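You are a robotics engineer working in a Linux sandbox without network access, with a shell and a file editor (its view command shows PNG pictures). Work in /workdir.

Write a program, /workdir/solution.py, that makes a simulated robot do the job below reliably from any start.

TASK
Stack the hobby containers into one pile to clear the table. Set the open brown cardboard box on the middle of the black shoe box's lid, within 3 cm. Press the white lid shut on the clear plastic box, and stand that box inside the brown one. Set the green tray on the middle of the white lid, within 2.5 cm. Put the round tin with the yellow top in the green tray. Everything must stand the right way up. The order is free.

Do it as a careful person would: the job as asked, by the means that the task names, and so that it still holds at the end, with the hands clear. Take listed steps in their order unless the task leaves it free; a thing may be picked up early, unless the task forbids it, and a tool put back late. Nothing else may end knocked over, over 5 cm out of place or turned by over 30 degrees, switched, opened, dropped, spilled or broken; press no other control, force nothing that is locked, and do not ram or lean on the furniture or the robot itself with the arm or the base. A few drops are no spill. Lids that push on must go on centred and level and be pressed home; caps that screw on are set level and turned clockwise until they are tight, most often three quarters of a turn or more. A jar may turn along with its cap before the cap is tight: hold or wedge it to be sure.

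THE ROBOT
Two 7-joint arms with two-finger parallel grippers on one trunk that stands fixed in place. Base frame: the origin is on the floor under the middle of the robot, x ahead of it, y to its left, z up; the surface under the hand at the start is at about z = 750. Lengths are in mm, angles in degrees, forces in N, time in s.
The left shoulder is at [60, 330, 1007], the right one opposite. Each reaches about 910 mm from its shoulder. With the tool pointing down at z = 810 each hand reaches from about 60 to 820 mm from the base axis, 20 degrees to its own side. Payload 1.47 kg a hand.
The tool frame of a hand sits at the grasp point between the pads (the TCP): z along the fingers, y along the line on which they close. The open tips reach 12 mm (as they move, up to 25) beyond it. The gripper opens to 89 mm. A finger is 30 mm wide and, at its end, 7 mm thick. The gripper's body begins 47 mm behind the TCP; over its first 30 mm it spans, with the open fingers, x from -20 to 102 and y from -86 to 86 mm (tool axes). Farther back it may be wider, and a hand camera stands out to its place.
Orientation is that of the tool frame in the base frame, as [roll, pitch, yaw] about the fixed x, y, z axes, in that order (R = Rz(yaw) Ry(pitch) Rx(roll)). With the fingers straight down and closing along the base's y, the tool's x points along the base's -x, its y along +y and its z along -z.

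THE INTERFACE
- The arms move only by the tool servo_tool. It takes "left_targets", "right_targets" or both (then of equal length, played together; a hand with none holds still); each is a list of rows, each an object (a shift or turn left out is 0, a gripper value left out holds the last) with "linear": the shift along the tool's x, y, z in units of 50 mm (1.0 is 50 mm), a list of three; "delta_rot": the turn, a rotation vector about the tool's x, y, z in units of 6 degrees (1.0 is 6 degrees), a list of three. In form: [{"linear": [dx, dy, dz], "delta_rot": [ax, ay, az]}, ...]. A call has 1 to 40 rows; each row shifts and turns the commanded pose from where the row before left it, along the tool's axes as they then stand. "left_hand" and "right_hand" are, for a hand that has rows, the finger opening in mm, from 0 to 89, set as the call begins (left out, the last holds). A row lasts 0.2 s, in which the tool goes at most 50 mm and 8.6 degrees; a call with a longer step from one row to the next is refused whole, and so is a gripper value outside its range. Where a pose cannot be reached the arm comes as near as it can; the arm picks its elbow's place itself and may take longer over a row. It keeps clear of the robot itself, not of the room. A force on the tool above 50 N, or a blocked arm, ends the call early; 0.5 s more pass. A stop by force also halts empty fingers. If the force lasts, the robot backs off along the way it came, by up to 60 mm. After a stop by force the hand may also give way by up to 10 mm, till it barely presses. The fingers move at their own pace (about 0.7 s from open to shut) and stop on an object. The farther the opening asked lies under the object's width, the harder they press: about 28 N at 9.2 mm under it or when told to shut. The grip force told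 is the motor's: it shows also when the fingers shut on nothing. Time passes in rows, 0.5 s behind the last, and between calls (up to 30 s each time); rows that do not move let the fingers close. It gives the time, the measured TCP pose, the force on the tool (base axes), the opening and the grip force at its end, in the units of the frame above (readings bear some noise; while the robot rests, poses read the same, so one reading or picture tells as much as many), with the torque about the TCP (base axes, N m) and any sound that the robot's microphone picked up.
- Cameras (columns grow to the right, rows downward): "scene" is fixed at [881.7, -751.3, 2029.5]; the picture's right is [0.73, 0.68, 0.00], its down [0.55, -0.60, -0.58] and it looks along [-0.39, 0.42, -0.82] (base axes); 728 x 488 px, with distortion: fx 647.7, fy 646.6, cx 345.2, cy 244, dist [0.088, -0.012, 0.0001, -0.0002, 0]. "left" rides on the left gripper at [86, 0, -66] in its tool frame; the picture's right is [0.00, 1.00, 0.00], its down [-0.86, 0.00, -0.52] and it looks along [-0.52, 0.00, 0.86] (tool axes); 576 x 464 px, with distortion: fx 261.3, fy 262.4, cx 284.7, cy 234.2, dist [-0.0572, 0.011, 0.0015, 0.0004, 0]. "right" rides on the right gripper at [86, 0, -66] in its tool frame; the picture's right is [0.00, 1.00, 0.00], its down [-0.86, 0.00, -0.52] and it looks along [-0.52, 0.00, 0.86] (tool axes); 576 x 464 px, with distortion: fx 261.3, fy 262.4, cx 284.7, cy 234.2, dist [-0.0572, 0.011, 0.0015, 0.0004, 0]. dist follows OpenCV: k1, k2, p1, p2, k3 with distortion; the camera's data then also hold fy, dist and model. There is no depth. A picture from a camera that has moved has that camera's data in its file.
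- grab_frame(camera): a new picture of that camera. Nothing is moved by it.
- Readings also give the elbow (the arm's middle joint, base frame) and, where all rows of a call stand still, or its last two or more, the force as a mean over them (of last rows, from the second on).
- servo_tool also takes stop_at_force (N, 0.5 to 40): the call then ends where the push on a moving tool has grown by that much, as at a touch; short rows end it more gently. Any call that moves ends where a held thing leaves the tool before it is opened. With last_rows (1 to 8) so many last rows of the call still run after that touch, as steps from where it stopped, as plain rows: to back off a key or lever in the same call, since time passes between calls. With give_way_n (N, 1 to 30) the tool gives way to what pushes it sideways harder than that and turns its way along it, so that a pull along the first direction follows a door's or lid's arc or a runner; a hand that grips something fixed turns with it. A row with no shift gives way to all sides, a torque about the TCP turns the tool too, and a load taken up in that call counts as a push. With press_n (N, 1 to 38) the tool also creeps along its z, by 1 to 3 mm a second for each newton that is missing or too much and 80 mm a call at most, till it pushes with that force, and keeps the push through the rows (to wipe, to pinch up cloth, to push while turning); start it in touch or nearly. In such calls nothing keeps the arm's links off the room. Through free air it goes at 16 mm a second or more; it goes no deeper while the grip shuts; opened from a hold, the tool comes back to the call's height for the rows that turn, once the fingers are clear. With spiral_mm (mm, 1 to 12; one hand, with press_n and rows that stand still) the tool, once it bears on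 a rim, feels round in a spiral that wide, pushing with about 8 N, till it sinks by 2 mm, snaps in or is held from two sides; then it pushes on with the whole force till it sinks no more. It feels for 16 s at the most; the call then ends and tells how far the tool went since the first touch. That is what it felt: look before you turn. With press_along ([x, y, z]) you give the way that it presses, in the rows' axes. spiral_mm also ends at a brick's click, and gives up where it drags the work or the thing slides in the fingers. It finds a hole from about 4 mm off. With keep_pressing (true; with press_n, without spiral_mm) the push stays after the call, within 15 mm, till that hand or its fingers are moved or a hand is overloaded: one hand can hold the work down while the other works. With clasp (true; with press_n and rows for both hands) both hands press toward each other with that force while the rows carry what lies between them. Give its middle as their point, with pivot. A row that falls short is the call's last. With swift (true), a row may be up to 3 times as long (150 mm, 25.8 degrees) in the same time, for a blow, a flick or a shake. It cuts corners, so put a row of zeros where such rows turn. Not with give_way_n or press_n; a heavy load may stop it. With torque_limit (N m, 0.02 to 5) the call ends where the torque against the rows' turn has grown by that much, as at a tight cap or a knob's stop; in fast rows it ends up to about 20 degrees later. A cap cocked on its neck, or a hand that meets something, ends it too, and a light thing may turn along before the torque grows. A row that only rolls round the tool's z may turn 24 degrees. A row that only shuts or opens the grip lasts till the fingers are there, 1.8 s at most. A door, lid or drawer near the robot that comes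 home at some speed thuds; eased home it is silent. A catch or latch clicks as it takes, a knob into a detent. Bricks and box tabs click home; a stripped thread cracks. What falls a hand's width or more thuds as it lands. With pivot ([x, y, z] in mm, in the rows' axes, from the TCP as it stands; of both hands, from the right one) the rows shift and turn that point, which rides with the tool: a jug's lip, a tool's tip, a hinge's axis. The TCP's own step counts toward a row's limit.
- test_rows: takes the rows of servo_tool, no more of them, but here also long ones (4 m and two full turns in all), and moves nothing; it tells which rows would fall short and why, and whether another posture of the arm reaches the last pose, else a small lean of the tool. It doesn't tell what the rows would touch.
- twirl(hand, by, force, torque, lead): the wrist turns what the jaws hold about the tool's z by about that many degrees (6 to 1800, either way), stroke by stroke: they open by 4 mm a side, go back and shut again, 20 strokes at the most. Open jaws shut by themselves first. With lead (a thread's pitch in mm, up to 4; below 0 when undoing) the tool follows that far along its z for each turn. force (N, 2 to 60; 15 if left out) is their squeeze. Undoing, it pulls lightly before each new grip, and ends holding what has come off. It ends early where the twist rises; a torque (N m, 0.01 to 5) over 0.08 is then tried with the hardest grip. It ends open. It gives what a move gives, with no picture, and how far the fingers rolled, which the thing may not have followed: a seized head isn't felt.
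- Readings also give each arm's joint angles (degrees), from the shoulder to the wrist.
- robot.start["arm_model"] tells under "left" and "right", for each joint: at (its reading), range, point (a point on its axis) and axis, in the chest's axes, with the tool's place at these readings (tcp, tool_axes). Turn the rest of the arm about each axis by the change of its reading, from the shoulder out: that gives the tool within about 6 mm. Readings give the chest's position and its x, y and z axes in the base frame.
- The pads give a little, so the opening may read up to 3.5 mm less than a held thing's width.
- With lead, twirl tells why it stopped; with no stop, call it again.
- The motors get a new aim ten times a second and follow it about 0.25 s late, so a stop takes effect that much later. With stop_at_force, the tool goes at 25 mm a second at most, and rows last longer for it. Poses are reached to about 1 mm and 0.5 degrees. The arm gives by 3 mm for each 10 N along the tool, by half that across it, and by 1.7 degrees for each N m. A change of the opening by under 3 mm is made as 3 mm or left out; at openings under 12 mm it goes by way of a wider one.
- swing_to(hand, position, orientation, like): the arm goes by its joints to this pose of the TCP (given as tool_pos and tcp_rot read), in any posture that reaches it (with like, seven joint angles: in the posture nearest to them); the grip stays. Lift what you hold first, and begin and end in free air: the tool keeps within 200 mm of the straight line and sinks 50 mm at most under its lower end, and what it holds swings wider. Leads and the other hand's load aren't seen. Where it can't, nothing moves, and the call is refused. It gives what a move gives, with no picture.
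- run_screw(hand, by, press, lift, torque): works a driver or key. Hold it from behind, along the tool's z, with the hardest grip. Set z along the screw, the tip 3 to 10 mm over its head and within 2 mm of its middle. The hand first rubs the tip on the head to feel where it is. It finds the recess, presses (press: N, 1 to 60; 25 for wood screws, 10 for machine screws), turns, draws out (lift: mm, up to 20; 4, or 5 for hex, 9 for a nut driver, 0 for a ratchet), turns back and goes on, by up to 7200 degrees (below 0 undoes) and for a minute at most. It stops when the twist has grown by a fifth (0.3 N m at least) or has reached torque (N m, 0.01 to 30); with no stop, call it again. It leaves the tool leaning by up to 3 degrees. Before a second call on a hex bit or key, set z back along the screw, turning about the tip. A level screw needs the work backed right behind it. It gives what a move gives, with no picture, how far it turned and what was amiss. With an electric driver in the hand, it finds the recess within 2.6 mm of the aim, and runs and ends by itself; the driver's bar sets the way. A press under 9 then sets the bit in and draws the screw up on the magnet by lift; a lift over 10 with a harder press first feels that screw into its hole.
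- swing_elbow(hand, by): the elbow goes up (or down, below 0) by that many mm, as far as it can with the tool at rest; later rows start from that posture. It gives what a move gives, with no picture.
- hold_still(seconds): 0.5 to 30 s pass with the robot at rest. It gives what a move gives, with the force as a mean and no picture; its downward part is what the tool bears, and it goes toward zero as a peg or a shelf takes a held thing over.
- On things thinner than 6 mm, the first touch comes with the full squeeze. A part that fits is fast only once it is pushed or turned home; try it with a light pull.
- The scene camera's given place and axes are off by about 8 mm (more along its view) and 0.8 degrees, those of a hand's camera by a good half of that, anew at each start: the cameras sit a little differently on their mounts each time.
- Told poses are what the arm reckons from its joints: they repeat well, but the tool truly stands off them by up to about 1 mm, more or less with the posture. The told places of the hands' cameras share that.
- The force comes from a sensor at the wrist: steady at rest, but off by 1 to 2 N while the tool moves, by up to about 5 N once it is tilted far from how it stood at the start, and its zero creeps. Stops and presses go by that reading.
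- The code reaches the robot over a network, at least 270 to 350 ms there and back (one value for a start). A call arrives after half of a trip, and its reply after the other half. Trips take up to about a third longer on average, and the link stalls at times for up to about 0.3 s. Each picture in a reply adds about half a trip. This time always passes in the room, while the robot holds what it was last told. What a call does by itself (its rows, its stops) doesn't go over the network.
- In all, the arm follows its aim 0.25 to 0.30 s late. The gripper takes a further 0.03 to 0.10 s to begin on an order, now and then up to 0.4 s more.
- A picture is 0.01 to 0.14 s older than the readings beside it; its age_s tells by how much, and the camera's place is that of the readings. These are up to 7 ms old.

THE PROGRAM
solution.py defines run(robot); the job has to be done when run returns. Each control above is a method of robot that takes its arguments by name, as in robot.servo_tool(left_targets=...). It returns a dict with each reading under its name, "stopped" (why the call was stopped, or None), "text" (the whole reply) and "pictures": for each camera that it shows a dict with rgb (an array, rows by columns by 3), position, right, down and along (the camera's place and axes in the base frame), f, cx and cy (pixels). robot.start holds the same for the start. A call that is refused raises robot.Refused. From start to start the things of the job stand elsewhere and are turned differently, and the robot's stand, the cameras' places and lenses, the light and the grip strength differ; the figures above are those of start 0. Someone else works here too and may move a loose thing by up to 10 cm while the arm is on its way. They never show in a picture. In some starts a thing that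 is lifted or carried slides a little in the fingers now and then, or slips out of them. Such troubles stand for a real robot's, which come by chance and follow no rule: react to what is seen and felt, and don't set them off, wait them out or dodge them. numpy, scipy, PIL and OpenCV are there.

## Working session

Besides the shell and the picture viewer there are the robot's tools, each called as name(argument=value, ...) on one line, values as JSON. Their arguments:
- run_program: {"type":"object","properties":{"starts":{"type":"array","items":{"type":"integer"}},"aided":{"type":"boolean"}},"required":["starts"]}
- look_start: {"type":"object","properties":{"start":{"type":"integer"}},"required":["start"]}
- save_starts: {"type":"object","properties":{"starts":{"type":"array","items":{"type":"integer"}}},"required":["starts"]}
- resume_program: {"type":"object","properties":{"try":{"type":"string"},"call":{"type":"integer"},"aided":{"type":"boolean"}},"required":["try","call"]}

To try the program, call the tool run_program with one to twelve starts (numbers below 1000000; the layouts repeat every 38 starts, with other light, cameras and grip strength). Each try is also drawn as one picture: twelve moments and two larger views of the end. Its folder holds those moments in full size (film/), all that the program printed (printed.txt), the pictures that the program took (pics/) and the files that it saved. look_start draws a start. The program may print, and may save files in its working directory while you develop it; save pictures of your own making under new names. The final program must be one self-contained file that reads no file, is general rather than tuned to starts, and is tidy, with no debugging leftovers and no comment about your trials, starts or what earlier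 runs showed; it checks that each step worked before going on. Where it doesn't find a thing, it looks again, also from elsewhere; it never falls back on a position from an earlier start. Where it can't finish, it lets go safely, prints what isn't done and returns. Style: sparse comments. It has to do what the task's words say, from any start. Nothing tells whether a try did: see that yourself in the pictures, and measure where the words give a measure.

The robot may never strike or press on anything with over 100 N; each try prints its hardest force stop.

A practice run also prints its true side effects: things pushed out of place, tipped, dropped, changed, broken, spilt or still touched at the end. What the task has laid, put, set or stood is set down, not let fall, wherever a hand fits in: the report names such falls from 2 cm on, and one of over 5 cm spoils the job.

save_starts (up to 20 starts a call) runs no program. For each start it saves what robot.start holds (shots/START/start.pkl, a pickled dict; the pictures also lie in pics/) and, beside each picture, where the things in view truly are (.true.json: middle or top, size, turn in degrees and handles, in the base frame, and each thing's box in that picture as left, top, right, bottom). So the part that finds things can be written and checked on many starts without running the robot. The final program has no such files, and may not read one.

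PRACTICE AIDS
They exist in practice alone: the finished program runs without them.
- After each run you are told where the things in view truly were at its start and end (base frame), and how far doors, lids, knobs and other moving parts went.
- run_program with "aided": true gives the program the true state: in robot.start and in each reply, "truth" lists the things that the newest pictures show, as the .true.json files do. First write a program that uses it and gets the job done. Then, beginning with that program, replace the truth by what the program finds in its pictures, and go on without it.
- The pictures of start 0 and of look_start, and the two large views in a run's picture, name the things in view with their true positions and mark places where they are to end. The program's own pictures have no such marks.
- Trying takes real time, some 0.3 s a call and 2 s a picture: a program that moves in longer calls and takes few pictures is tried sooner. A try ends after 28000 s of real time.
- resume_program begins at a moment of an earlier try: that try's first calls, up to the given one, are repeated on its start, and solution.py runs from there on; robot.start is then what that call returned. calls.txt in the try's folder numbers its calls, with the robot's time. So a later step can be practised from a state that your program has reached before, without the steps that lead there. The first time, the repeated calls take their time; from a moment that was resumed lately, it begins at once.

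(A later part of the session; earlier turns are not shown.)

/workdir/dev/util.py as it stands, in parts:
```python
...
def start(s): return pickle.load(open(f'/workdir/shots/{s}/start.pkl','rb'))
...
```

```bash
cd /workdir && cat runs/007_start1/log.txt | cut -c1-700
```

```text
swing 3.9 [400.1, -329.9, 1049.9] [180.0, -0.2, 0.1] [-0.8, -27.3, 0.6, 129.2, 0.3, 77.9, -0.5] None
time_s: 3.9
left_tool_pos: [455.6, 78.7, 1031.6]
left_tcp_rot: [180.0, 0.1, 179.9]
left_wrist_force: [0.1, -0.1, 0.1]
left_moment: [0.02, 0.01, -0.01]
left_gripper_width: 88.8
left_grip_force: 0.1
left_joint angles: [27.9, -2.0, 4.4, 108.5, 0.1, 73.4, -147.8]
left_elbow: [95.0, 306.8, 1302.1]
right_tool_pos: [400.1, -329.9, 1049.9]
right_tcp_rot: [180.0, -0.2, 0.1]
right_wrist_force: [-0.3, -0.1, 0.0]
right_moment: [0.01, -0.04, 0.0]
right_gripper_width: 88.8
right_grip_force: 0.2
right_joint angles: [-0.8, -27.3, 0.6, 129.2, 0.3, 77.9, -0.5]
right_elbow: [-28.1, -327.9, 1290.9]
chest position: [-0.1, 0.1, 1006.9]
chest axes: [[1.0, 0.0, 0.0], [0.0, 1.0, 0.0], [0.0, 0.0, 1.0]]
swing 7.8 [399.9, 330.1, 1050.0] [180.0, -0.2, -0.2] [-0.5, -27.4, 0.4, 129.3, 0.2, 77.9, -0.4] None
null 8.8 [400.1, -329.8, 1050.1] [180.0, -0.2, 0.0] [-0.8, -27.4, 0.6, 129.2, 0.3, 77.9, -0.4] None
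null 9.9 [400.1, -329.8, 1050.1] [180.0, -0.2, 0.0] [-0.8, -27.4, 0.6, 129.2, 0.3, 77.9, -0.4] None
x+100 11.5 [500.6, -330.3, 1050.4] [-180.0, 0.0, 0.0] [-0.8, -7.6, 0.7, 111.5, 0.1, 76.1, -0.2] None
null 12.6 [499.9, -330.1, 1050.0] [-180.0, -0.1, 0.0] [-0.8, -7.8, 0.7, 111.8, 0.1, 75.9, -0.2] None
x-100 14.2 [399.7, -330.4, 1049.7] [-180.0, -0.2, 0.0] [-0.8, -27.4, 0.5, 129.4, 0.3, 77.9, -0.4] None
x+100 15.8 [500.7, -330.4, 1049.9] [180.0, 0.1, 0.0] [-0.8, -7.5, 0.7, 111.5, 0.1, 76.1, -0.2] None
null 16.9 [500.1, -330.2, 1050.1] [-180.0, -0.1, 0.0] [-0.8, -7.7, 0.7, 111.7, 0.1, 75.9, -0.2] None
x-100 18.6 [399.2, -330.0, 1050.1] [-180.0, -0.2, 0.0] [-0.7, -27.5, 0.5, 129.3, 0.3, 78.0, -0.3] None
x+100 20.3 [500.4, -329.9, 1050.3] [-180.0, 0.0, 0.0] [-0.7, -7.6, 0.7, 111.5, 0.1, 76.1, -0.1] None
null 21.3 [499.7, -330.2, 1050.2] [-180.0, -0.1, 0.0] [-0.7, -7.8, 0.7, 111.8, 0.1, 75.9, -0.1] None
x-100 23.0 [399.2, -330.0, 1049.8] [-180.0, -0.2, 0.1] [-0.7, -27.5, 0.5, 129.4, 0.3, 77.9, -0.3] None
x+100 24.6 [500.5, -330.1, 1050.0] [180.0, 0.0, 0.0] [-0.7, -7.6, 0.6, 111.6, 0.1, 76.0, -0.1] None
null 25.6 [500.0, -329.6, 1049.6] [180.0, -0.1, 0.0] [-0.7, -7.8, 0.6, 111.8, 0.1, 75.8, -0.1] None
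x-100 27.3 [399.7, -330.1, 1049.7] [180.0, -0.2, 0.0] [-0.6, -27.4, 0.5, 129.3, 0.3, 77.9, -0.3] None
y+0.5 28.3 [399.9, -330.1, 1049.8] [180.0, -0.1, 0.0] [-0.6, -27.3, 0.5, 129.2, 0.3, 78.0, -0.3] None
y+0.5 29.4 [399.9, -331.5, 1049.8] [180.0, -0.1, 0.0] [-0.7, -27.3, 0.3, 129.2, 0.2, 78.0, -0.5] None
y+0.5 30.4 [399.9, -331.4, 1049.8] [180.0, -0.1, 0.0] [-0.7, -27.3, 0.3, 129.2, 0.2, 78.0, -0.5] None
y+0.5 31.5 [399.9, -331.4, 1049.8] [180.0, -0.1, 0.0] [-0.7, -27.3, 0.3, 129.2, 0.2, 78.0, -0.5] None
y+0.5 32.5 [399.9, -333.1, 1049.8] [180.0, -0.1, 0.0] [-0.8, -27.3, 0.2, 129.2, 0.1, 78.0, -0.7] None
y+0.5 33.5 [400.0, -333.0, 1049.8] [180.0, -0.1, 0.0] [-0.8, -27.3, 0.2, 129.2, 0.1, 78.0, -0.6] None
y+0.5 34.6 [400.0, -333.0, 1049.8] [180.0, -0.1, 0.0] [-0.8, -27.3, 0.2, 129.2, 0.1, 78.0, -0.6] None
y+0.5 35.6 [399.8, -334.3, 1049.9] [180.0, -0.1, 0.0] [-0.8, -27.3, 0.1, 129.2, 0.1, 78.0, -0.8] None
z+2 36.6 [400.0, -334.4, 1047.9] [180.0, -0.1, 0.0] [-0.8, -27.3, 0.1, 129.5, 0.1, 77.7, -0.8] None
z+2 37.7 [400.0, -334.1, 1045.9] [180.0, -0.1, 0.0] [-0.8, -27.3, 0.1, 129.9, 0.1, 77.3, -0.8] None
z+2 38.7 [399.7, -334.4, 1043.7] [180.0, -0.1, 0.0] [-0.8, -27.3, 0.1, 130.2, 0.1, 77.0, -0.8] None
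z+2 39.7 [399.7, -334.3, 1041.9] [180.0, -0.1, 0.0] [-0.8, -27.3, 0.1, 130.5, 0.1, 76.7, -0.8] None
{'stopped': None, 'text': 'right hand would fall short: row 2 (row 2: the arm is stretched; short by 20.0 mm and 0.0 degrees; no clear posture reaches the last pose from here; it does with the tool turned by [21.0, -21.0, 0.0] degrees about the base axes)', 'right hand would fall short': 'row 2 (row 2: the arm is stretched; short by 20.0 mm and 0.0 degrees; no clear posture reaches the last pose from here; it does with the tool turned by [21.0, -21.0, 0.0] degrees about the base axes)', 'pictures': {}}
{'stopped': None, 'text': 'every row is in reach', 'every row is in reach': '', 'pictures': {}}
```

```bash
cd /workdir && cat > dev/motion.py <<'E'
import numpy as np, cv2, pickle, time
from scipy.spatial.transform import Rotation as Rot
LOG=open('log.txt','w')
def log(*a):
    print(*[np.round(x,1).tolist() if isinstance(x,(np.ndarray,np.floating,float)) else x for x in a],file=LOG,flush=True)
def rot(axis, deg): return Rot.from_euler(axis, deg, degrees=True).as_matrix()
def wrap(a, period=360): return (a + period / 2) % period - period / 2
def down(heading): return rot('z', heading) @ np.diag([1., -1., -1.])
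def unit(deg): return np.array([np.cos(np.radians(deg)), np.sin(np.radians(deg)), 0.])
def bearing(v): return np.degrees(np.arctan2(v[1], v[0]))
UP=np.array([0,0,1.])
def tip(w): return np.interp(w,[0,15,25,40,60,89],[24.4,25.1,25.2,24.2,21,12.2])
class Arm:
    def __init__(s, robot, side):
        s.robot, s.side = robot, side
        s.shoulder = np.array(robot.start['chest position']) + robot.start['arm_model'][side]['point'][0]
        s.read(robot.start); s.aim_p, s.aim_R = s.p, s.R
    def read(s, r):
        s.r=r
        s.p = np.array(r[s.side + '_tool_pos'], float)
        s.R = rot('xyz', r[s.side + '_tcp_rot'])
        s.width = r[s.side + '_gripper_width']
        s.force = np.array(r.get(s.side + '_mean force', r[s.side + '_wrist_force']))
    def twist(s, p, R):
        return wrap(bearing(R[:, 1]) + 90 - bearing(p - s.shoulder))
    def rows(s, p, R, step, turn):
        p0, R0 = s.aim_p, s.aim_R
        a0, a1 = (bearing(q - s.shoulder) + s.twist(q, Q) for q, Q in ((p0, R0), (p, R)))
        lean0 = rot('z', -a0) @ R0
        lean = Rot.from_matrix(lean0.T @ rot('z', -a1) @ R).as_rotvec()
        n = int(max(1, np.ceil(np.linalg.norm(p - p0) / step), np.ceil((abs(a1 - a0) + np.degrees(np.linalg.norm(lean))) / turn)))
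        rows, Q = [], R0
        for t in np.arange(1, n + 1) / n:
            Qn = rot('z', a0 + t * (a1 - a0)) @ lean0 @ Rot.from_rotvec(t * lean).as_matrix()
            rows.append({'linear': (Q.T @ (p - p0) / n / 50).tolist(), 'delta_rot': (Rot.from_matrix(Q.T @ Qn).as_rotvec(degrees=True) / 6).tolist()})
            Q = Qn
        return rows
    def servo(s, rows, width=None, **k):
        if width is not None: k[s.side + '_hand'] = float(width)
        r = s.robot.servo_tool(**{s.side + '_targets': rows}, **k)
        s.read(r)
        snd=[l for l in r['text'].split('\n') if not l.startswith(('left_','right_','chest','time_s','stopped'))]
        log(' ',s.side,r['time_s'],s.p,r[s.side+'_tcp_rot'],'F',s.force,'w',s.width,r[s.side+'_grip_force'],(r['stopped'] or '')[:70],snd or '')
        return r['stopped']
    def go(s, p, R=None, width=None, step=45, turn=8.4, rest=0, **k):
        p = np.array(p, float); R = s.aim_R if R is None else R
        rows = s.rows(p, R, step, turn) + [{'linear': [0, 0, 0]}] * rest
        for i in range(0, len(rows), 40):
            stop = s.servo(rows[i:i + 40], width, **k)
            if stop: break
        if stop or np.linalg.norm(s.p - p) > 4: s.aim_p, s.aim_R = s.p, s.R
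        else: s.aim_p, s.aim_R = p, R
        return stop
    def grip(s, width, n=2): return s.servo([{'linear': [0, 0, 0]}] * n, width)
    def swing(s,p):
        r=s.robot.swing_to(hand=s.side,position=list(p),orientation=[180,0,0],like=[0,-20,0,110,0,90,0])
        s.read(r); s.aim_p,s.aim_R=np.array(p,float),down(0)
    def shot(s,tag=''):
        r=s.robot.grab_frame(camera=s.side)
        return note(r,tag,s)
TR={}
N=[0]
def note(r,tag='',arm=None):
    for t in r.get('truth',[]):
        if 'centre' in t: TR[t['name']]=t
    if tag:
        if arm: r['p'],r['R'],r['w']=arm.p,arm.R,arm.width
        pickle.dump(r,open('s%02d_%s.pkl'%(N[0],tag),'wb')); N[0]+=1
    return r
def tr(n):
    t=TR[n]; log('TRUE',n,t['centre'],t['yaw'],t['tilt'],t['foot_top_z']); return np.array(t['centre']),t['yaw']
E
cat > dev/e6.py <<'E'
def pinch_opts(c,yaw,half,sides):
    for k in sides:
        n=yaw+90*k; p=c+unit(n)*half[k%2]
        for h in (n+90,n-90): yield p,h,n
def run(robot):
    note(robot.start)
    L,R=Arm(robot,'left'),Arm(robot,'right')
    R.swing([380,-400,1080]); L.swing([380,400,1080])
    sb,_=tr('box lid')
    c,yaw=tr('kit box')
    best=min(pinch_opts(c,yaw,(98,105.5),range(4)),key=lambda o:abs(L.twist(o[0],down(o[1])))+abs(np.linalg.norm((o[0]-L.shoulder)[:2])-430)+(1000 if o[0][1]<sb[1]+220 else 0))
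    p,h,n=best; p=p.copy(); p[2]=786
    L.go(p+UP*100,down(h),width=40); L.shot('kit'); L.go(p,step=15); L.grip(0,3)
    L.go(p+UP*150,step=25); L.shot('kitheld'); tr('kit box')
    dy=wrap(-yaw,180); q=sb+rot('z',dy)@(p-c); q[2]=936
    L.go(q,down(h+dy),step=30); L.shot('kitover'); tr('kit box')
    q[2]=895; L.go(q,step=4,stop_at_force=2.5); L.grip(30,3); L.go(L.p+UP*100); L.shot('kitdone'); kc,ky=tr('kit box')
    L.go([380,400,1080],down(0))
    c,yaw=tr('lidded parts box')
    best=min(pinch_opts(c,yaw,(78,41),(1,3)),key=lambda o:abs(R.twist(o[0],down(o[1])))+abs(np.linalg.norm((o[0]-R.shoulder)[:2])-430))
    p,h,n=best; p=p.copy(); p[2]=811-20+25
    R.go(p+UP*100,down(h),width=36); R.shot('tub'); R.go(p,step=15); R.grip(0,3); R.shot('tubgrip'); tr('lidded parts box')
    R.go(p+UP*40,step=10); R.shot('tubheld'); tr('lidded parts box')
    R.go(p+UP*190,step=25); R.shot(); tr('lidded parts box')
    dy=wrap(-yaw,180); q=kc+rot('z',dy)@(p-c); q[2]=p[2]+190
    R.go(q,down(h+dy),step=30); R.shot('tubover'); tr('lidded parts box')
    q[2]=p[2]+140; R.go(q); q[2]=p[2]+110
    R.go(q,step=4,stop_at_force=2.5); R.shot();tr('lidded parts box'); R.grip(30,3); R.go(R.p+UP*80); R.shot('tubdone'); tc,ty=tr('lidded parts box')
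    c,yaw=tr('lid')
    p=c+[-43,0,0]; p[2]=800; Q=rot('x',3.3)@down(90)
    R.go([p[0],p[1]-50,1020],Q); R.go(p+UP*60); R.shot('lid'); R.go(p); R.go(p-UP*15,step=1,stop_at_force=2); R.grip(0,3)
    R.go(R.aim_p+UP*60,step=15); R.go([p[0],p[1],1010],down(90),step=25); R.shot('lidheld'); c,yaw=tr('lid')
    dy=wrap(ty-yaw-1,180)+1; q=tc+rot('z',dy)@(R.p-c); q[2]=1010
    R.go(q,down(90+dy),step=25); q[2]=985; R.go(q,rest=2); R.shot('lidover'); tr('lid'); tr('lidded parts box')
    note(robot.grab_frame(camera='scene'))
E
cat dev/motion.py dev/e6.py > solution.py
```

```text
(no output)
```

run_program(starts=[3], aided=true)

```text
start 3: the program ran to its end; ended at 81 s after 45 calls; force stops 0; side effects: none; picture: runs/008_start3/film.png
truly, at the start (base frame, mm): kit box middle [332.0, 478.0, 768.0], turned 73.0 degrees; box lid middle [390.0, 50.0, 852.0], turned 0.0 degrees; lidded parts box middle [424.0, -516.0, 780.0], turned -44.0 degrees; kit box top [332.0, 478.0, 751.0], turned 73.0 degrees; parts tray middle [654.0, -208.0, 758.0], turned 0.0 degrees; lid middle [460.0, -180.0, 763.0], turned -90.0 degrees; tin of beeswax middle [499.0, 236.0, 762.0], turned 71.0 degrees; parts tray top [654.0, -208.0, 751.0], turned 0.0 degrees; shoe box middle [390.0, 50.0, 808.0], turned 0.0 degrees; front bumper middle [593.0, 27.0, 751.0], turned -12.0 degrees; rear bumper middle [617.0, 60.0, 751.0], turned -49.0 degrees; side panel middle [685.0, 140.0, 807.0], turned 18.0 degrees; hub disc middle [636.0, 83.0, 751.0], turned -25.0 degrees; plywood sheet middle [675.0, -335.0, 751.0], turned -8.0 degrees; hub disc middle [644.0, 22.0, 751.0], turned -132.0 degrees; windscreen frame middle [685.0, 168.0, 789.0], turned 108.0 degrees
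truly, at the end (base frame, mm): kit box middle [390.0, 51.0, 888.0], turned 0.0 degrees; box lid middle [390.0, 50.0, 852.0], turned 0.0 degrees; lidded parts box middle [482.0, -469.0, 780.0], turned -25.0 degrees; kit box top [390.0, 51.0, 872.0], turned 0.0 degrees; parts tray middle [654.0, -208.0, 758.0], turned 0.0 degrees; lid middle [460.0, -181.0, 763.0], turned -90.0 degrees; tin of beeswax middle [499.0, 236.0, 762.0], turned 71.0 degrees; parts tray top [654.0, -208.0, 751.0], turned 0.0 degrees; display base middle [605.0, -555.0, 756.0], turned -90.0 degrees; plywood sheet middle [675.0, -335.0, 751.0], turned -8.0 degrees; hub disc middle [716.0, -305.0, 751.0], turned -8.0 degrees; spent plywood sheet middle [670.0, 375.0, 751.0], turned 7.0 degrees; instruction sheet middle [625.0, 565.0, 750.0], its own corners [[515.0, 631.0, 750.0], [526.0, 484.0, 751.0], [735.0, 498.0, 750.0], [725.0, 646.0, 750.0]], 100% lying open
```

```bash
cd /workdir && cut -c1-210 runs/008_start3/log.txt
```

```text
TRUE box lid [390.0, 50.0, 852.0] 0.0 0 [834.0, 870.0]
TRUE kit box [332.0, 478.0, 768.0] 73.0 0 [750.0, 786.0]
  left 9.8 [432.3, 447.5, 885.5] [-179.9, -0.1, 72.9] F [0.2, 0.0, 0.0] w 39.9 0.0  ["left joints allow a turn about the tool's z of: [230.0, -120.0]"]
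  left 12.6 [433.0, 447.3, 785.2] [-179.8, 0.0, 73.0] F [0.1, 0.2, 0.3] w 39.9 0.0  ["left joints allow a turn about the tool's z of: [230.0, -120.0]"]
  left 14.5 [432.9, 447.3, 785.3] [-179.9, -0.1, 73.0] F [-0.0, -0.1, 0.1] w 1.9 25.0  ["left joints allow a turn about the tool's z of: [230.0, -120.0]"]
  left 16.6 [432.3, 447.3, 935.8] [180.0, 0.0, 73.0] F [0.0, 0.0, -0.3] w 1.9 23.6  ["left joints allow a turn about the tool's z of: [240.0, -120.0]"]
TRUE kit box [331.0, 479.0, 918.0] 73.0 0 [899.0, 936.0]
  left 21.5 [389.6, -55.9, 935.8] [179.9, -0.2, 0.3] F [-0.2, 0.3, -0.3] w 1.9 24.1  ["left joints allow a turn about the tool's z of: [260.0, -120.0]"]
TRUE kit box [389.0, 51.0, 918.0] 0.0 0 [899.0, 937.0]
  left 24.9 [390.0, -55.8, 905.3] [180.0, -0.1, 0.4] F [0.0, -0.3, 0.2] w 1.9 24.1 stopped in row 10 (left hand): the force on the tool changed by as muc ["left joints allow a turn about the tool's z of: [260.0
  left 26.8 [390.0, -55.8, 905.3] [-180.0, -0.1, -0.1] F [-0.0, -0.1, 0.1] w 30.0 0.0  ["left joints allow a turn about the tool's z of: [260.0, -120.0]"]
  left 28.3 [390.3, -54.6, 1005.4] [-180.0, -0.1, -0.1] F [0.0, 0.2, 0.3] w 30.0 0.0  ["left joints allow a turn about the tool's z of: [230.0, -120.0]"]
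TRUE kit box [390.0, 51.0, 888.0] 0.0 0 [870.0, 906.0]
  left 32.0 [383.2, 400.7, 1079.8] [180.0, 0.1, -0.2] F [0.1, -0.4, 0.3] w 30.0 0.0  ["left joints allow a turn about the tool's z of: [240.0, -270.0]"]
TRUE lidded parts box [424.0, -516.0, 780.0] -44.0 0 [750.0, 811.0]
  right 34.2 [452.3, -487.2, 916.0] [179.8, -0.1, -44.0] F [0.1, 0.1, 0.0] w 36.1 0.0  ["right joints allow a turn about the tool's z of: [150.0, -200.0]"]
  right 37.0 [452.4, -486.7, 815.7] [179.9, -0.2, -44.0] F [0.4, 0.2, -0.3] w 36.1 0.1  ["right joints allow a turn about the tool's z of: [150.0, -200.0]"]
  right 38.9 [452.5, -486.6, 816.9] [179.3, -0.2, -43.9] F [-0.3, -0.3, 1.7] w 8.0 28.0  ["right joints allow a turn about the tool's z of: [150.0, -200.0]"]
TRUE lidded parts box [424.0, -517.0, 781.0] -44.0 1 [750.0, 812.0]
  right 41.1 [452.3, -486.8, 855.9] [179.9, -0.2, -43.9] F [0.1, 0.3, -1.1] w 7.2 27.9  ["right joints allow a turn about the tool's z of: [150.0, -190.0]"]
TRUE lidded parts box [425.0, -515.0, 816.0] -44.0 6 [781.0, 851.0]
  right 43.7 [452.2, -486.3, 1005.9] [179.9, -0.2, -43.9] F [0.4, 0.5, -1.1] w 8.7 28.0  ["right joints allow a turn about the tool's z of: [150.0, -200.0]"]
TRUE lidded parts box [435.0, -505.0, 951.0] -44.0 28 [903.0, 999.0]
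  right 45.5 [443.6, -411.9, 1005.6] [179.8, -0.2, -38.3] F [-0.2, 0.1, -0.1] w 0.0 22.4 stopped in row 3 (right hand): the held thing left the tool; the comma ["right joints allow a turn about the tool's z of:
TRUE lidded parts box [479.0, -474.0, 782.0] -25.0 1 [750.0, 813.0]
  right 50.0 [390.0, 91.8, 955.7] [179.9, -0.2, -38.2] F [0.4, 0.1, -0.2] w 0.0 22.3  ["right joints allow a turn about the tool's z of: [80.0, -300.0]"]
  right 52.5 [390.2, 91.1, 926.4] [179.8, -0.2, -38.2] F [0.3, 0.1, -0.3] w 0.0 22.8  ["right joints allow a turn about the tool's z of: [80.0, -300.0]"]
TRUE lidded parts box [482.0, -469.0, 780.0] -25.0 0 [750.0, 811.0]
  right 55.7 [390.2, 91.2, 926.8] [179.9, -0.2, -38.2] F [0.4, 0.2, -0.1] w 30.0 0.0  ["right joints allow a turn about the tool's z of: [80.0, -300.0]"]
  right 57.0 [389.9, 90.4, 1007.0] [179.9, -0.2, -38.2] F [0.5, -0.4, -0.5] w 30.0 0.1  ["right joints allow a turn about the tool's z of: [80.0, -300.0]"]
TRUE lidded parts box [482.0, -469.0, 780.0] -25.0 0 [750.0, 811.0]
TRUE lid [460.0, -180.0, 763.0] -90.0 3 [750.0, 777.0]
  right 61.8 [417.7, -231.2, 1021.1] [179.9, -3.4, 90.1] F [-0.2, 0.1, 0.1] w 30.0 0.0  ["right joints allow a turn about the tool's z of: [310.0, -100.0]"]
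  right 63.5 [417.6, -180.0, 860.4] [-180.0, -3.3, 90.0] F [0.2, 0.2, 0.1] w 30.0 0.1  ["right joints allow a turn about the tool's z of: [250.0, -100.0]"]
  right 65.3 [417.1, -180.5, 799.6] [180.0, -3.4, 90.0] F [-0.1, 0.1, -0.1] w 30.0 0.1  ["right joints allow a turn about the tool's z of: [250.0, -100.0]"]
  right 68.1 [417.7, -180.7, 792.7] [179.9, -3.4, 90.0] F [-0.3, -0.2, 0.3] w 30.0 0.2 stopped in row 10 (right hand): the force on the tool changed by as mu ["right joints allow a turn about the tool's z of: [
  right 70.0 [417.7, -180.7, 793.2] [179.9, -3.4, 90.0] F [-0.1, -0.0, 0.9] w 12.2 27.7  ["right joints allow a turn about the tool's z of: [250.0, -100.0]"]
  right 71.8 [417.5, -180.7, 853.4] [179.9, -3.4, 90.0] F [-0.2, 0.0, -0.4] w 0.0 22.3 stopped in row 4 (right hand): the held thing left the tool; the comma ["right joints allow a turn about the tool's z of: [
  right 74.2 [417.4, -179.8, 1010.4] [-179.9, -0.1, 90.0] F [0.2, 0.5, 0.0] w 0.0 23.0  ["right joints allow a turn about the tool's z of: [300.0, -110.0]"]
TRUE lid [460.0, -181.0, 763.0] -90.0 3 [750.0, 777.0]
  right 78.4 [463.6, -507.5, 1010.2] [179.8, -0.1, 154.9] F [0.0, -0.1, -0.2] w 0.0 22.5  ["right joints allow a turn about the tool's z of: [350.0, 0.0]"]
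  right 79.9 [462.8, -507.0, 985.1] [-180.0, 0.1, 154.9] F [0.4, 0.0, -0.4] w 0.0 23.0  ["right joints allow a turn about the tool's z of: [350.0, 0.0]"]
TRUE lid [460.0, -181.0, 763.0] -90.0 3 [750.0, 777.0]
TRUE lidded parts box [482.0, -469.0, 780.0] -25.0 0 [750.0, 811.0]
```

```bash
cd /workdir && cat > dev/pk.py <<'E'
import sys,cv2,numpy as np,pickle
out=sys.argv[1]; n=int(sys.argv[2]); sc=float(sys.argv[3])
ims=[]
for f in sys.argv[4:]:
    r=pickle.load(open(f,'rb')); im=list(r['pictures'].values())[0]['rgb'][:,:,::-1]
    im=cv2.resize(im,None,fx=sc,fy=sc,interpolation=cv2.INTER_CUBIC if sc>1 else cv2.INTER_AREA)
    cv2.putText(im,f.split('/')[-1][:-4],(5,18),0,0.55,(0,0,255),2)
    ims.append(im)
H=max(i.shape[0] for i in ims);W=max(i.shape[1] for i in ims)
ims=[np.pad(i,((0,H-i.shape[0]),(0,W-i.shape[1]),(0,0))) for i in ims]
while len(ims)%n: ims.append(ims[0]*0)
cv2.imwrite(out,np.vstack([np.hstack(ims[i:i+n]) for i in range(0,len(ims),n)]))
E
python3 dev/pk.py dev/m.png 3 1 runs/008_start3/s0[1-6]*.pkl; python3 - <<'E'
import cv2
im=cv2.imread('/workdir/runs/004_start0/pics/063_right.png')[260:400,0:70]
cv2.imwrite('/workdir/dev/m2.png',cv2.resize(im,None,fx=6,fy=6,interpolation=cv2.INTER_CUBIC))
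E
```

```text
(no output)
```

View /workdir/dev/m.png

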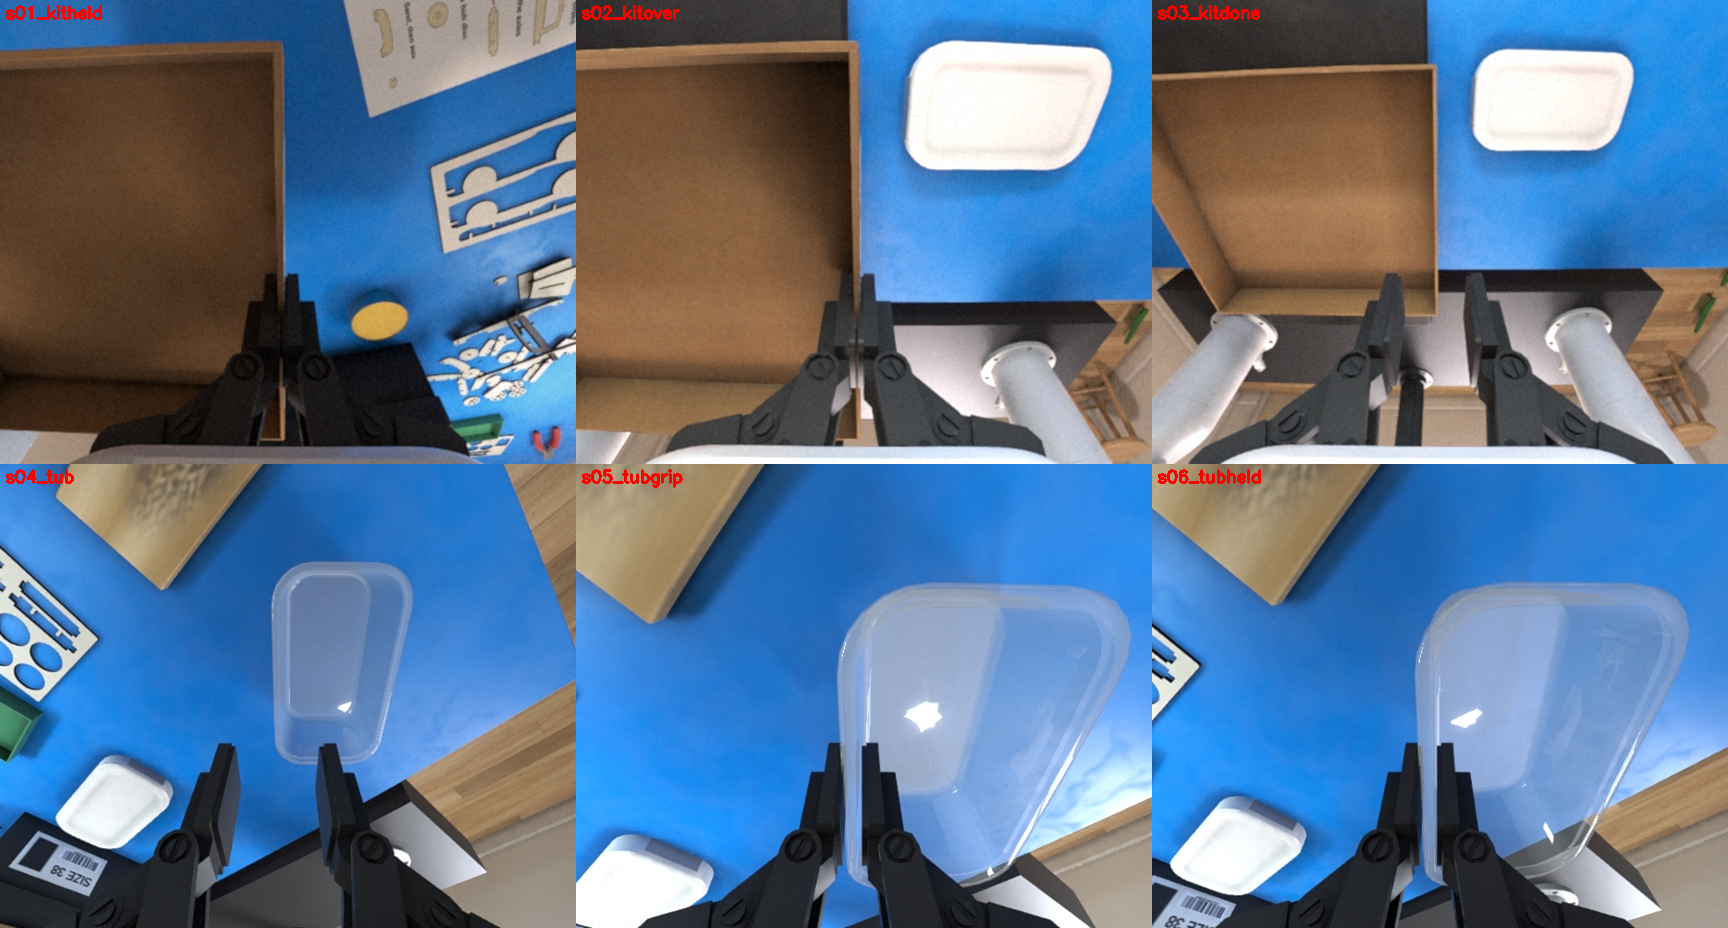

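```bash
cd /workdir && sed -i "s/if not l.startswith(('left_','right_','chest','time_s','stopped'))\]/if not l.startswith(('left_','right_','chest','time_s','stopped')) and 'joints allow' not in l]/" dev/motion.py && cat > dev/e7.py <<'E'
def cycle(R,name,z):
    p=R.aim_p.copy()
    R.go(p+UP*15,step=4); R.shot(name+'_up'); tr(name)
    R.go(p+UP*150,step=25); R.go(p+UP*150+[40,0,0],step=25); R.go(p+UP*150,step=25); R.shot(); tr(name)
    R.robot.hold_still(seconds=8); R.shot(); tr(name)
    R.go(p+UP*25,step=25); R.go(p-UP*3,step=3,stop_at_force=3); R.shot(); tr(name)
def run(robot):
    note(robot.start)
    L,R=Arm(robot,'left'),Arm(robot,'right')
    R.swing([380,-400,1080]); L.swing([380,400,1080])
    name='lidded parts box'
    log('--- inner tub')
    c,yaw=tr(name); h=wrap(yaw,180); p=c.copy(); p[2]=811-12+21
    R.go(p+UP*80,down(h),width=45); R.go(p,step=15); R.grip(89,4); R.shot('inner'); tr(name)
    cycle(R,name,0); R.grip(45,3); R.go(R.p+UP*80); R.shot()
    log('--- deep pinch')
    c,yaw=tr(name); h=wrap(yaw,180); p=c+unit(h+90)*41; p[2]=811-38+25
    R.go(p+UP*80,down(h),width=36); R.go(p,step=15); R.grip(0,4); R.shot('deep'); tr(name)
    cycle(R,name,0); R.grip(36,3); R.go(R.p+UP*100); R.shot()
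    log('--- inner lid'); name='lid'
    c,yaw=tr(name); p=c.copy(); p[2]=800; Q=rot('x',3.3)@down(-90)
    R.go([p[0],p[1]-50,940],Q,width=48); R.go(p+UP*40); R.go(p); R.go(p-UP*15,step=1,stop_at_force=2); R.grip(54,3); R.shot('lid54'); R.go(R.p-UP*3,step=1,stop_at_force=2); R.grip(66,3); R.shot('lidinner'); tr(name)
    cycle(R,name,0); R.grip(45,3); R.go(R.p+UP*80); R.shot(); tr(name)
E
cat dev/motion.py dev/e7.py > solution.py
```

```text
(no output)
```

run_program(starts=[2], aided=true)

```text
start 2: the program ran to its end; ended at 112 s after 61 calls; force stops 0; side effects: none; picture: runs/009_start2/film.png
truly, at the start (base frame, mm): kit box middle [410.0, 462.0, 768.0], turned -9.0 degrees; box lid middle [440.0, 100.0, 852.0], turned 0.0 degrees; lidded parts box middle [475.0, -411.0, 780.0], turned 120.0 degrees; kit box top [410.0, 462.0, 751.0], turned -9.0 degrees; parts tray middle [744.0, -150.0, 758.0], turned 0.0 degrees; lid middle [510.0, -130.0, 763.0], turned -90.0 degrees; tin of beeswax middle [588.0, 288.0, 762.0], turned -167.0 degrees; parts tray top [744.0, -150.0, 751.0], turned 0.0 degrees; shoe box middle [440.0, 100.0, 808.0], turned 0.0 degrees; front bumper middle [643.0, 77.0, 751.0], turned -12.0 degrees; rear bumper middle [667.0, 110.0, 751.0], turned -49.0 degrees; side panel middle [735.0, 190.0, 807.0], turned 18.0 degrees; hub disc middle [686.0, 133.0, 751.0], turned -25.0 degrees; axle bar middle [683.0, 30.0, 751.0], turned -80.0 degrees; hub disc middle [694.0, 72.0, 751.0], turned -132.0 degrees; dashboard middle [716.0, 141.0, 751.0], turned -109.0 degrees
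truly, at the end (base frame, mm): kit box middle [410.0, 462.0, 768.0], turned -9.0 degrees; box lid middle [440.0, 100.0, 852.0], turned 0.0 degrees; lidded parts box middle [500.0, -406.0, 780.0], turned 119.0 degrees; kit box top [410.0, 462.0, 751.0], turned -9.0 degrees; parts tray middle [744.0, -150.0, 758.0], turned 0.0 degrees; lid middle [517.0, -130.0, 763.0], turned -90.0 degrees; tin of beeswax middle [588.0, 288.0, 762.0], turned -167.0 degrees; parts tray top [744.0, -150.0, 751.0], turned 0.0 degrees; spoked wheel middle [704.0, -32.0, 751.0], turned 6.0 degrees; shoe box middle [440.0, 100.0, 808.0], turned 0.0 degrees; axle bar middle [683.0, 30.0, 751.0], turned -80.0 degrees; front bumper middle [643.0, 77.0, 751.0], turned -12.0 degrees; spoked wheel middle [753.0, -32.0, 751.0], turned 10.0 degrees; nose panel middle [712.0, 40.0, 751.0], turned -101.0 degrees; floor plate middle [747.0, 1.0, 754.0], turned -123.0 degrees; plywood sheet middle [725.0, -285.0, 751.0], turned -8.0 degrees
```

```bash
cd /workdir && cut -c1-150 runs/009_start2/log.txt; python3 dev/pk.py dev/m.png 3 0.8 runs/009_start2/s0*.pkl
```

```text
--- inner tub
TRUE lidded parts box [475.0, -411.0, 780.0] 120.0 0 [750.0, 811.0]
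  right 9.8 [475.2, -411.3, 899.5] [179.9, -0.1, -59.9] F [0.1, 0.0, -0.1] w 44.8 0.2  
  right 11.8 [475.1, -411.4, 820.3] [179.8, 0.0, -60.0] F [0.1, 0.0, 0.1] w 44.8 0.1  
  right 13.9 [475.6, -411.3, 821.5] [179.9, 0.0, -60.0] F [-0.1, 0.0, 1.1] w 89.6 0.7  
TRUE lidded parts box [477.0, -418.0, 780.0] 118.0 0 [750.0, 811.0]
  right 16.1 [475.1, -411.2, 835.4] [179.9, -0.1, -60.0] F [0.0, 0.0, 0.0] w 88.8 0.1  
TRUE lidded parts box [477.0, -418.0, 780.0] 118.0 0 [750.0, 811.0]
  right 18.7 [474.5, -411.3, 970.7] [179.9, -0.1, -60.0] F [-0.2, 0.0, -0.2] w 88.8 0.1  
  right 19.9 [516.0, -411.0, 971.1] [179.8, 0.0, -60.0] F [-0.1, 0.0, 0.1] w 88.8 0.0  
  right 21.2 [474.6, -411.0, 969.9] [179.9, -0.1, -60.1] F [-0.4, 0.0, -0.1] w 88.8 0.1  
TRUE lidded parts box [477.0, -418.0, 780.0] 118.0 0 [750.0, 811.0]
TRUE lidded parts box [477.0, -418.0, 780.0] 118.0 0 [750.0, 811.0]
  right 33.0 [475.4, -411.2, 844.9] [179.8, 0.0, -60.0] F [0.0, 0.0, 0.3] w 88.8 0.0  
  right 35.9 [475.4, -410.9, 822.4] [179.8, 0.0, -60.0] F [0.0, -0.2, 0.7] w 88.8 0.1 stopped in row 10 (right hand): the force on the tool changed by
TRUE lidded parts box [477.0, -418.0, 780.0] 118.0 0 [750.0, 811.0]
  right 38.9 [475.0, -411.4, 822.7] [179.8, 0.2, -60.0] F [-0.3, -0.3, 1.8] w 44.5 0.1  
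  right 40.2 [474.0, -411.6, 902.2] [-179.9, -0.1, -60.0] F [-0.2, -0.1, 0.0] w 44.5 0.0  
--- deep pinch
TRUE lidded parts box [499.0, -407.0, 780.0] 119.0 0 [750.0, 811.0]
  right 42.0 [534.7, -387.8, 878.6] [-180.0, 0.0, -60.9] F [-0.1, -0.1, 0.6] w 35.6 0.1  
  right 44.0 [534.6, -387.7, 798.2] [-180.0, 0.0, -60.9] F [0.2, -0.3, 0.3] w 35.6 0.0  
  right 46.1 [535.2, -388.5, 803.0] [179.0, -0.1, -61.0] F [-1.0, -0.5, 6.7] w 7.3 27.2  
TRUE lidded parts box [501.0, -407.0, 783.0] 119.0 4 [749.0, 816.0]
  right 48.3 [534.3, -387.1, 813.9] [-179.9, 0.0, -60.9] F [-0.1, -0.2, -0.3] w 6.7 27.5  
TRUE lidded parts box [500.0, -405.0, 792.0] 119.0 6 [757.0, 828.0]
  right 50.8 [533.6, -388.1, 948.8] [-180.0, 0.1, -60.9] F [-0.3, -0.2, -0.8] w 7.6 28.1  
  right 52.2 [574.0, -387.1, 949.1] [-179.9, 0.0, -60.9] F [-0.1, -0.2, -0.6] w 7.6 28.1  
  right 53.6 [534.0, -387.8, 948.6] [-179.9, 0.0, -61.0] F [-0.1, -0.1, -0.4] w 7.6 27.6  
TRUE lidded parts box [505.0, -404.0, 912.0] 119.0 15 [872.0, 953.0]
TRUE lidded parts box [504.0, -404.0, 913.0] 119.0 14 [872.0, 953.0]
  right 65.4 [534.5, -387.3, 823.8] [-179.8, 0.0, -60.9] F [0.2, 0.2, -0.1] w 7.3 27.5  
  right 67.2 [534.8, -387.1, 815.6] [-180.0, 0.0, -60.9] F [-0.1, 0.2, 0.4] w 7.3 28.4 stopped in row 5 (right hand): the force on the tool changed by
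TRUE lidded parts box [501.0, -406.0, 784.0] 119.0 6 [749.0, 819.0]
  right 69.6 [534.8, -387.1, 815.6] [-180.0, 0.0, -60.9] F [0.0, 0.1, 0.3] w 36.1 0.0  
  right 71.0 [533.1, -387.7, 915.4] [-179.9, 0.0, -60.9] F [-0.1, 0.0, -0.1] w 36.1 0.1  
--- inner lid
TRUE lid [510.0, -130.0, 763.0] -90.0 3 [750.0, 777.0]
  right 73.5 [509.5, -181.0, 939.7] [-179.8, 3.2, -90.1] F [0.3, -0.5, 0.1] w 47.9 0.1  
  right 75.0 [510.3, -130.4, 841.1] [-179.9, 3.2, -89.9] F [0.2, 0.0, 0.2] w 47.9 0.0  
  right 76.2 [510.0, -130.4, 800.0] [-179.9, 3.3, -89.9] F [0.2, -0.1, 0.2] w 47.9 0.1  
  right 79.6 [510.1, -130.4, 791.0] [-179.9, 3.3, -89.9] F [-0.1, -0.2, 0.6] w 47.9 0.3 stopped in row 12 (right hand): the force on the tool changed 
  right 81.3 [510.1, -130.4, 791.0] [-179.9, 3.3, -89.9] F [-0.0, -0.0, 0.2] w 54.0 0.0  
  right 83.4 [510.2, -130.5, 790.2] [-179.9, 3.3, -89.9] F [0.1, -0.2, 0.6] w 54.0 0.3 stopped in row 3 (right hand): the force on the tool changed by
  right 85.0 [510.1, -130.5, 790.1] [-179.9, 3.3, -89.9] F [0.0, -0.1, -0.0] w 66.4 0.0  
TRUE lid [511.0, -130.0, 765.0] -90.0 3 [752.0, 779.0]
  right 87.3 [510.2, -130.2, 804.7] [-179.9, 3.3, -89.9] F [0.1, 0.0, -0.3] w 65.5 0.1  
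TRUE lid [511.0, -130.0, 780.0] -90.0 3 [766.0, 793.0]
  right 89.9 [509.2, -130.9, 940.1] [-179.9, 3.3, -90.0] F [0.0, 0.1, -0.4] w 65.5 0.0  
  right 91.1 [549.9, -131.5, 940.1] [-180.0, 3.3, -90.0] F [-0.1, 0.1, -0.2] w 66.4 0.0  
  right 92.4 [509.3, -130.5, 939.8] [-179.8, 3.3, -89.9] F [0.0, -0.1, -0.4] w 65.5 0.2  
TRUE lid [510.0, -131.0, 915.0] -90.0 3 [902.0, 929.0]
TRUE lid [510.0, -131.0, 915.0] -90.0 3 [902.0, 929.0]
  right 104.2 [510.8, -130.9, 815.3] [-179.9, 3.3, -89.9] F [0.3, 0.1, 0.0] w 65.5 0.0  
  right 107.4 [510.6, -130.5, 787.6] [-179.9, 3.3, -89.9] F [-0.2, -0.3, 0.4] w 66.1 0.0 stopped in row 10 (right hand): the force on the tool changed
TRUE lid [511.0, -131.0, 763.0] -90.0 3 [750.0, 777.0]
  right 109.5 [511.5, -129.6, 791.1] [-179.8, 3.4, -89.9] F [-1.0, -0.1, 4.7] w 44.8 0.2  
  right 110.8 [510.2, -129.9, 871.4] [-179.9, 3.3, -90.0] F [0.0, -0.1, -0.4] w 44.8 0.0  
TRUE lid [517.0, -130.0, 763.0] -90.0 3 [750.0, 777.0]
```

View /workdir/dev/m.png

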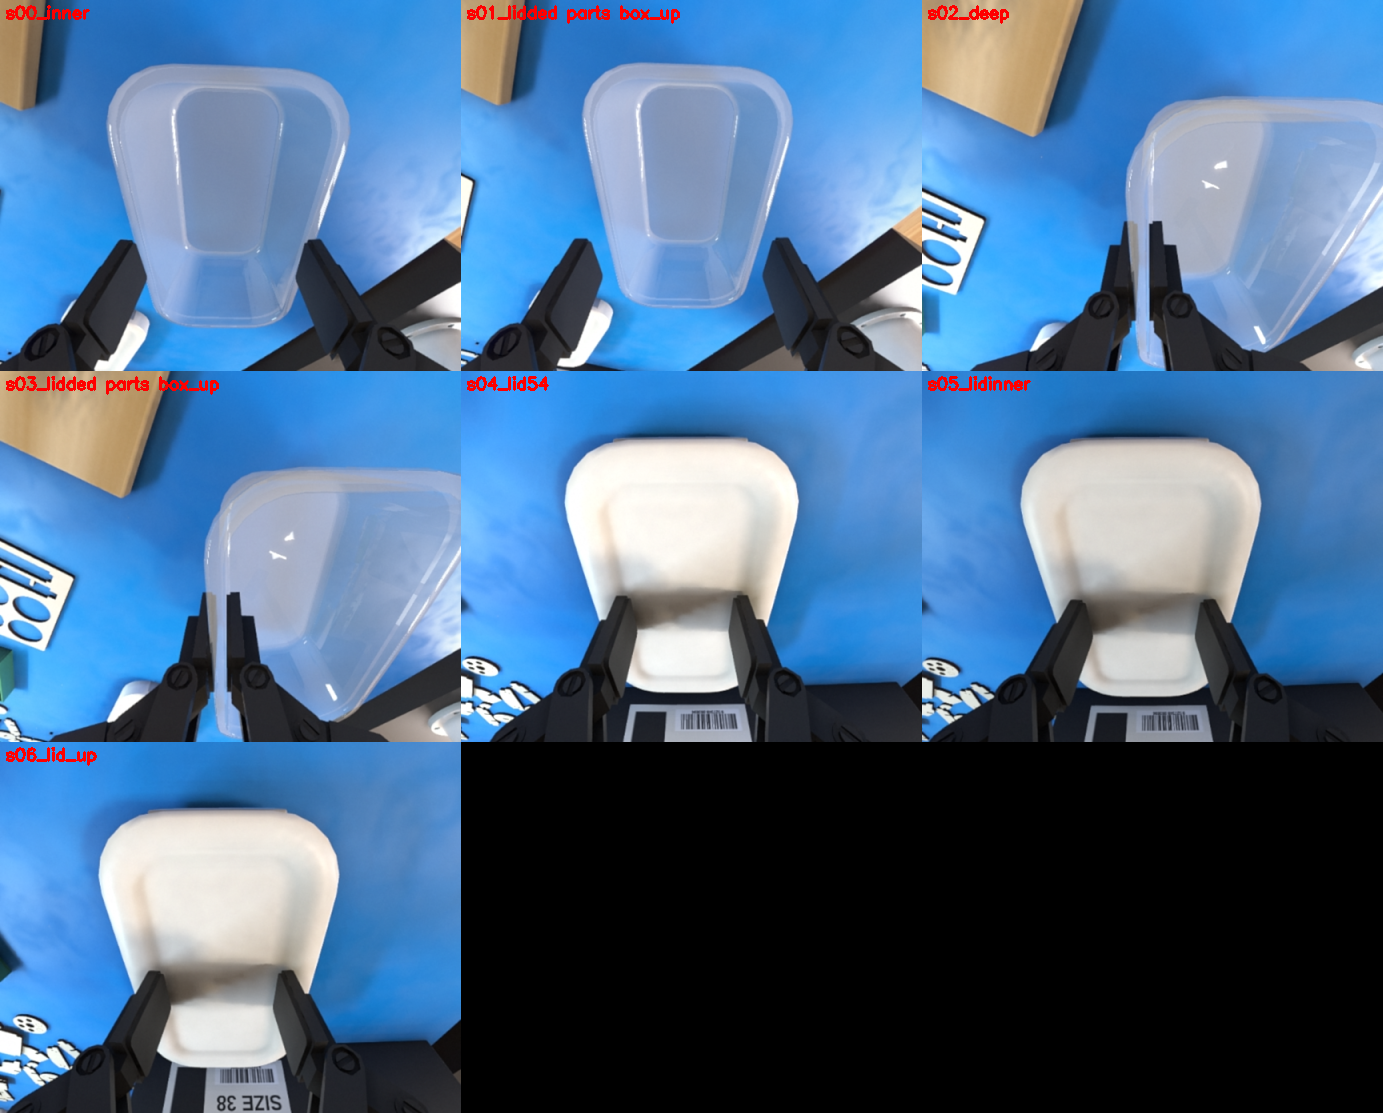

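```bash
cd /workdir && cat > dev/e8.py <<'E'
def st(R,name,tag=''):
    R.shot(tag); t=TR[name]; return '%s y%d t%d w%.1f F%.1f z%.1f|'%([int(v) for v in t['centre']],t['yaw'],t['tilt'],R.width,R.force[2],R.p[2])
def cycle(R,name,tag):
    p=R.aim_p.copy(); o=[st(R,name,tag)]
    R.go(p+UP*15,step=5); o+=[st(R,name)]
    R.go(p+UP*120,step=25); R.go(p+UP*120+[40,0,0],step=25); R.go(p+UP*120+[0,40,0],step=25); R.go(p+UP*120,step=25); o+=[st(R,name)]
    R.go(p+UP*25,step=25); R.go(p-UP*3,step=4,stop_at_force=3); o+=[st(R,name)]
    log('RES',tag,*o)
def run(robot):
    note(robot.start)
    L,R=Arm(robot,'left'),Arm(robot,'right')
    R.swing([380,-400,1080]); L.swing([380,400,1080])
    name='lidded parts box'
    for depth,lean in ((52,6),(46,6),(36,10)):
        c,yaw=tr(name); h=wrap(yaw,180); n=unit(h+90); p=c+n*(40-0.105*(depth-25)); p[2]=811-depth+25
        Q=Rot.from_rotvec(unit(h)*-lean,degrees=True).as_matrix()@down(h)
        log(Q[:,2]@n)
        R.go(p-Q[:,2]*90,Q,width=34); R.go(p,step=15); R.grip(0,4)
        cycle(R,name,'pinch%d_%d'%(depth,lean)); R.grip(34,3); R.go(R.p-Q[:,2]*100); log('RES  after',st(R,name))
    for depth,w in ((14,64),(14,68),(14,72),(25,58),(25,63),(25,68)):
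        c,yaw=tr(name); h=wrap(yaw,180); p=c.copy(); p[2]=811-depth+tip(w)
        R.go(p+UP*60,down(h),width=w-16); R.go(p,step=15); R.grip(w,3)
        cycle(R,name,'inner%d_%d'%(depth,w)); R.grip(w-16,3); R.go(R.p+UP*70); log('RES  after',st(R,name))
E
cat dev/motion.py dev/e8.py > solution.py
```

```text
(no output)
```

run_program(starts=[2], aided=true)

```text
start 2: the program ran to its end; ended at 220 s after 155 calls; force stops 0; side effects: food box is still touched; picture: runs/010_start2/film.png
truly, at the start (base frame, mm): kit box middle [410.0, 462.0, 768.0], turned -9.0 degrees; box lid middle [440.0, 100.0, 852.0], turned 0.0 degrees; lidded parts box middle [475.0, -411.0, 780.0], turned 120.0 degrees; kit box top [410.0, 462.0, 751.0], turned -9.0 degrees; parts tray middle [744.0, -150.0, 758.0], turned 0.0 degrees; lid middle [510.0, -130.0, 763.0], turned -90.0 degrees; tin of beeswax middle [588.0, 288.0, 762.0], turned -167.0 degrees; parts tray top [744.0, -150.0, 751.0], turned 0.0 degrees; shoe box middle [440.0, 100.0, 808.0], turned 0.0 degrees; front bumper middle [643.0, 77.0, 751.0], turned -12.0 degrees; rear bumper middle [667.0, 110.0, 751.0], turned -49.0 degrees; side panel middle [735.0, 190.0, 807.0], turned 18.0 degrees; hub disc middle [686.0, 133.0, 751.0], turned -25.0 degrees; axle bar middle [683.0, 30.0, 751.0], turned -80.0 degrees; hub disc middle [694.0, 72.0, 751.0], turned -132.0 degrees; dashboard middle [716.0, 141.0, 751.0], turned -109.0 degrees
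truly, at the end (base frame, mm): kit box middle [410.0, 462.0, 768.0], turned -9.0 degrees; box lid middle [440.0, 100.0, 852.0], turned 0.0 degrees; lidded parts box middle [633.0, -336.0, 850.0], turned 125.0 degrees; kit box top [410.0, 462.0, 751.0], turned -9.0 degrees; parts tray middle [744.0, -150.0, 758.0], turned 0.0 degrees; lid middle [510.0, -130.0, 763.0], turned -90.0 degrees; tin of beeswax middle [588.0, 288.0, 762.0], turned -167.0 degrees; parts tray top [744.0, -150.0, 751.0], turned 0.0 degrees; plywood sheet middle [758.0, -271.0, 751.0], turned -12.0 degrees; display base middle [661.0, -512.0, 756.0], turned -92.0 degrees; hub disc middle [801.0, -243.0, 751.0], turned -12.0 degrees; pliers middle [893.0, -313.0, 758.0], turned -78.0 degrees; sanding block middle [790.0, -575.0, 765.0], turned -10.0 degrees; spoked wheel middle [704.0, -32.0, 751.0], turned 6.0 degrees; spoked wheel middle [753.0, -32.0, 751.0], turned 10.0 degrees; spoked wheel middle [789.0, -30.0, 751.0], turned -44.0 degrees
```

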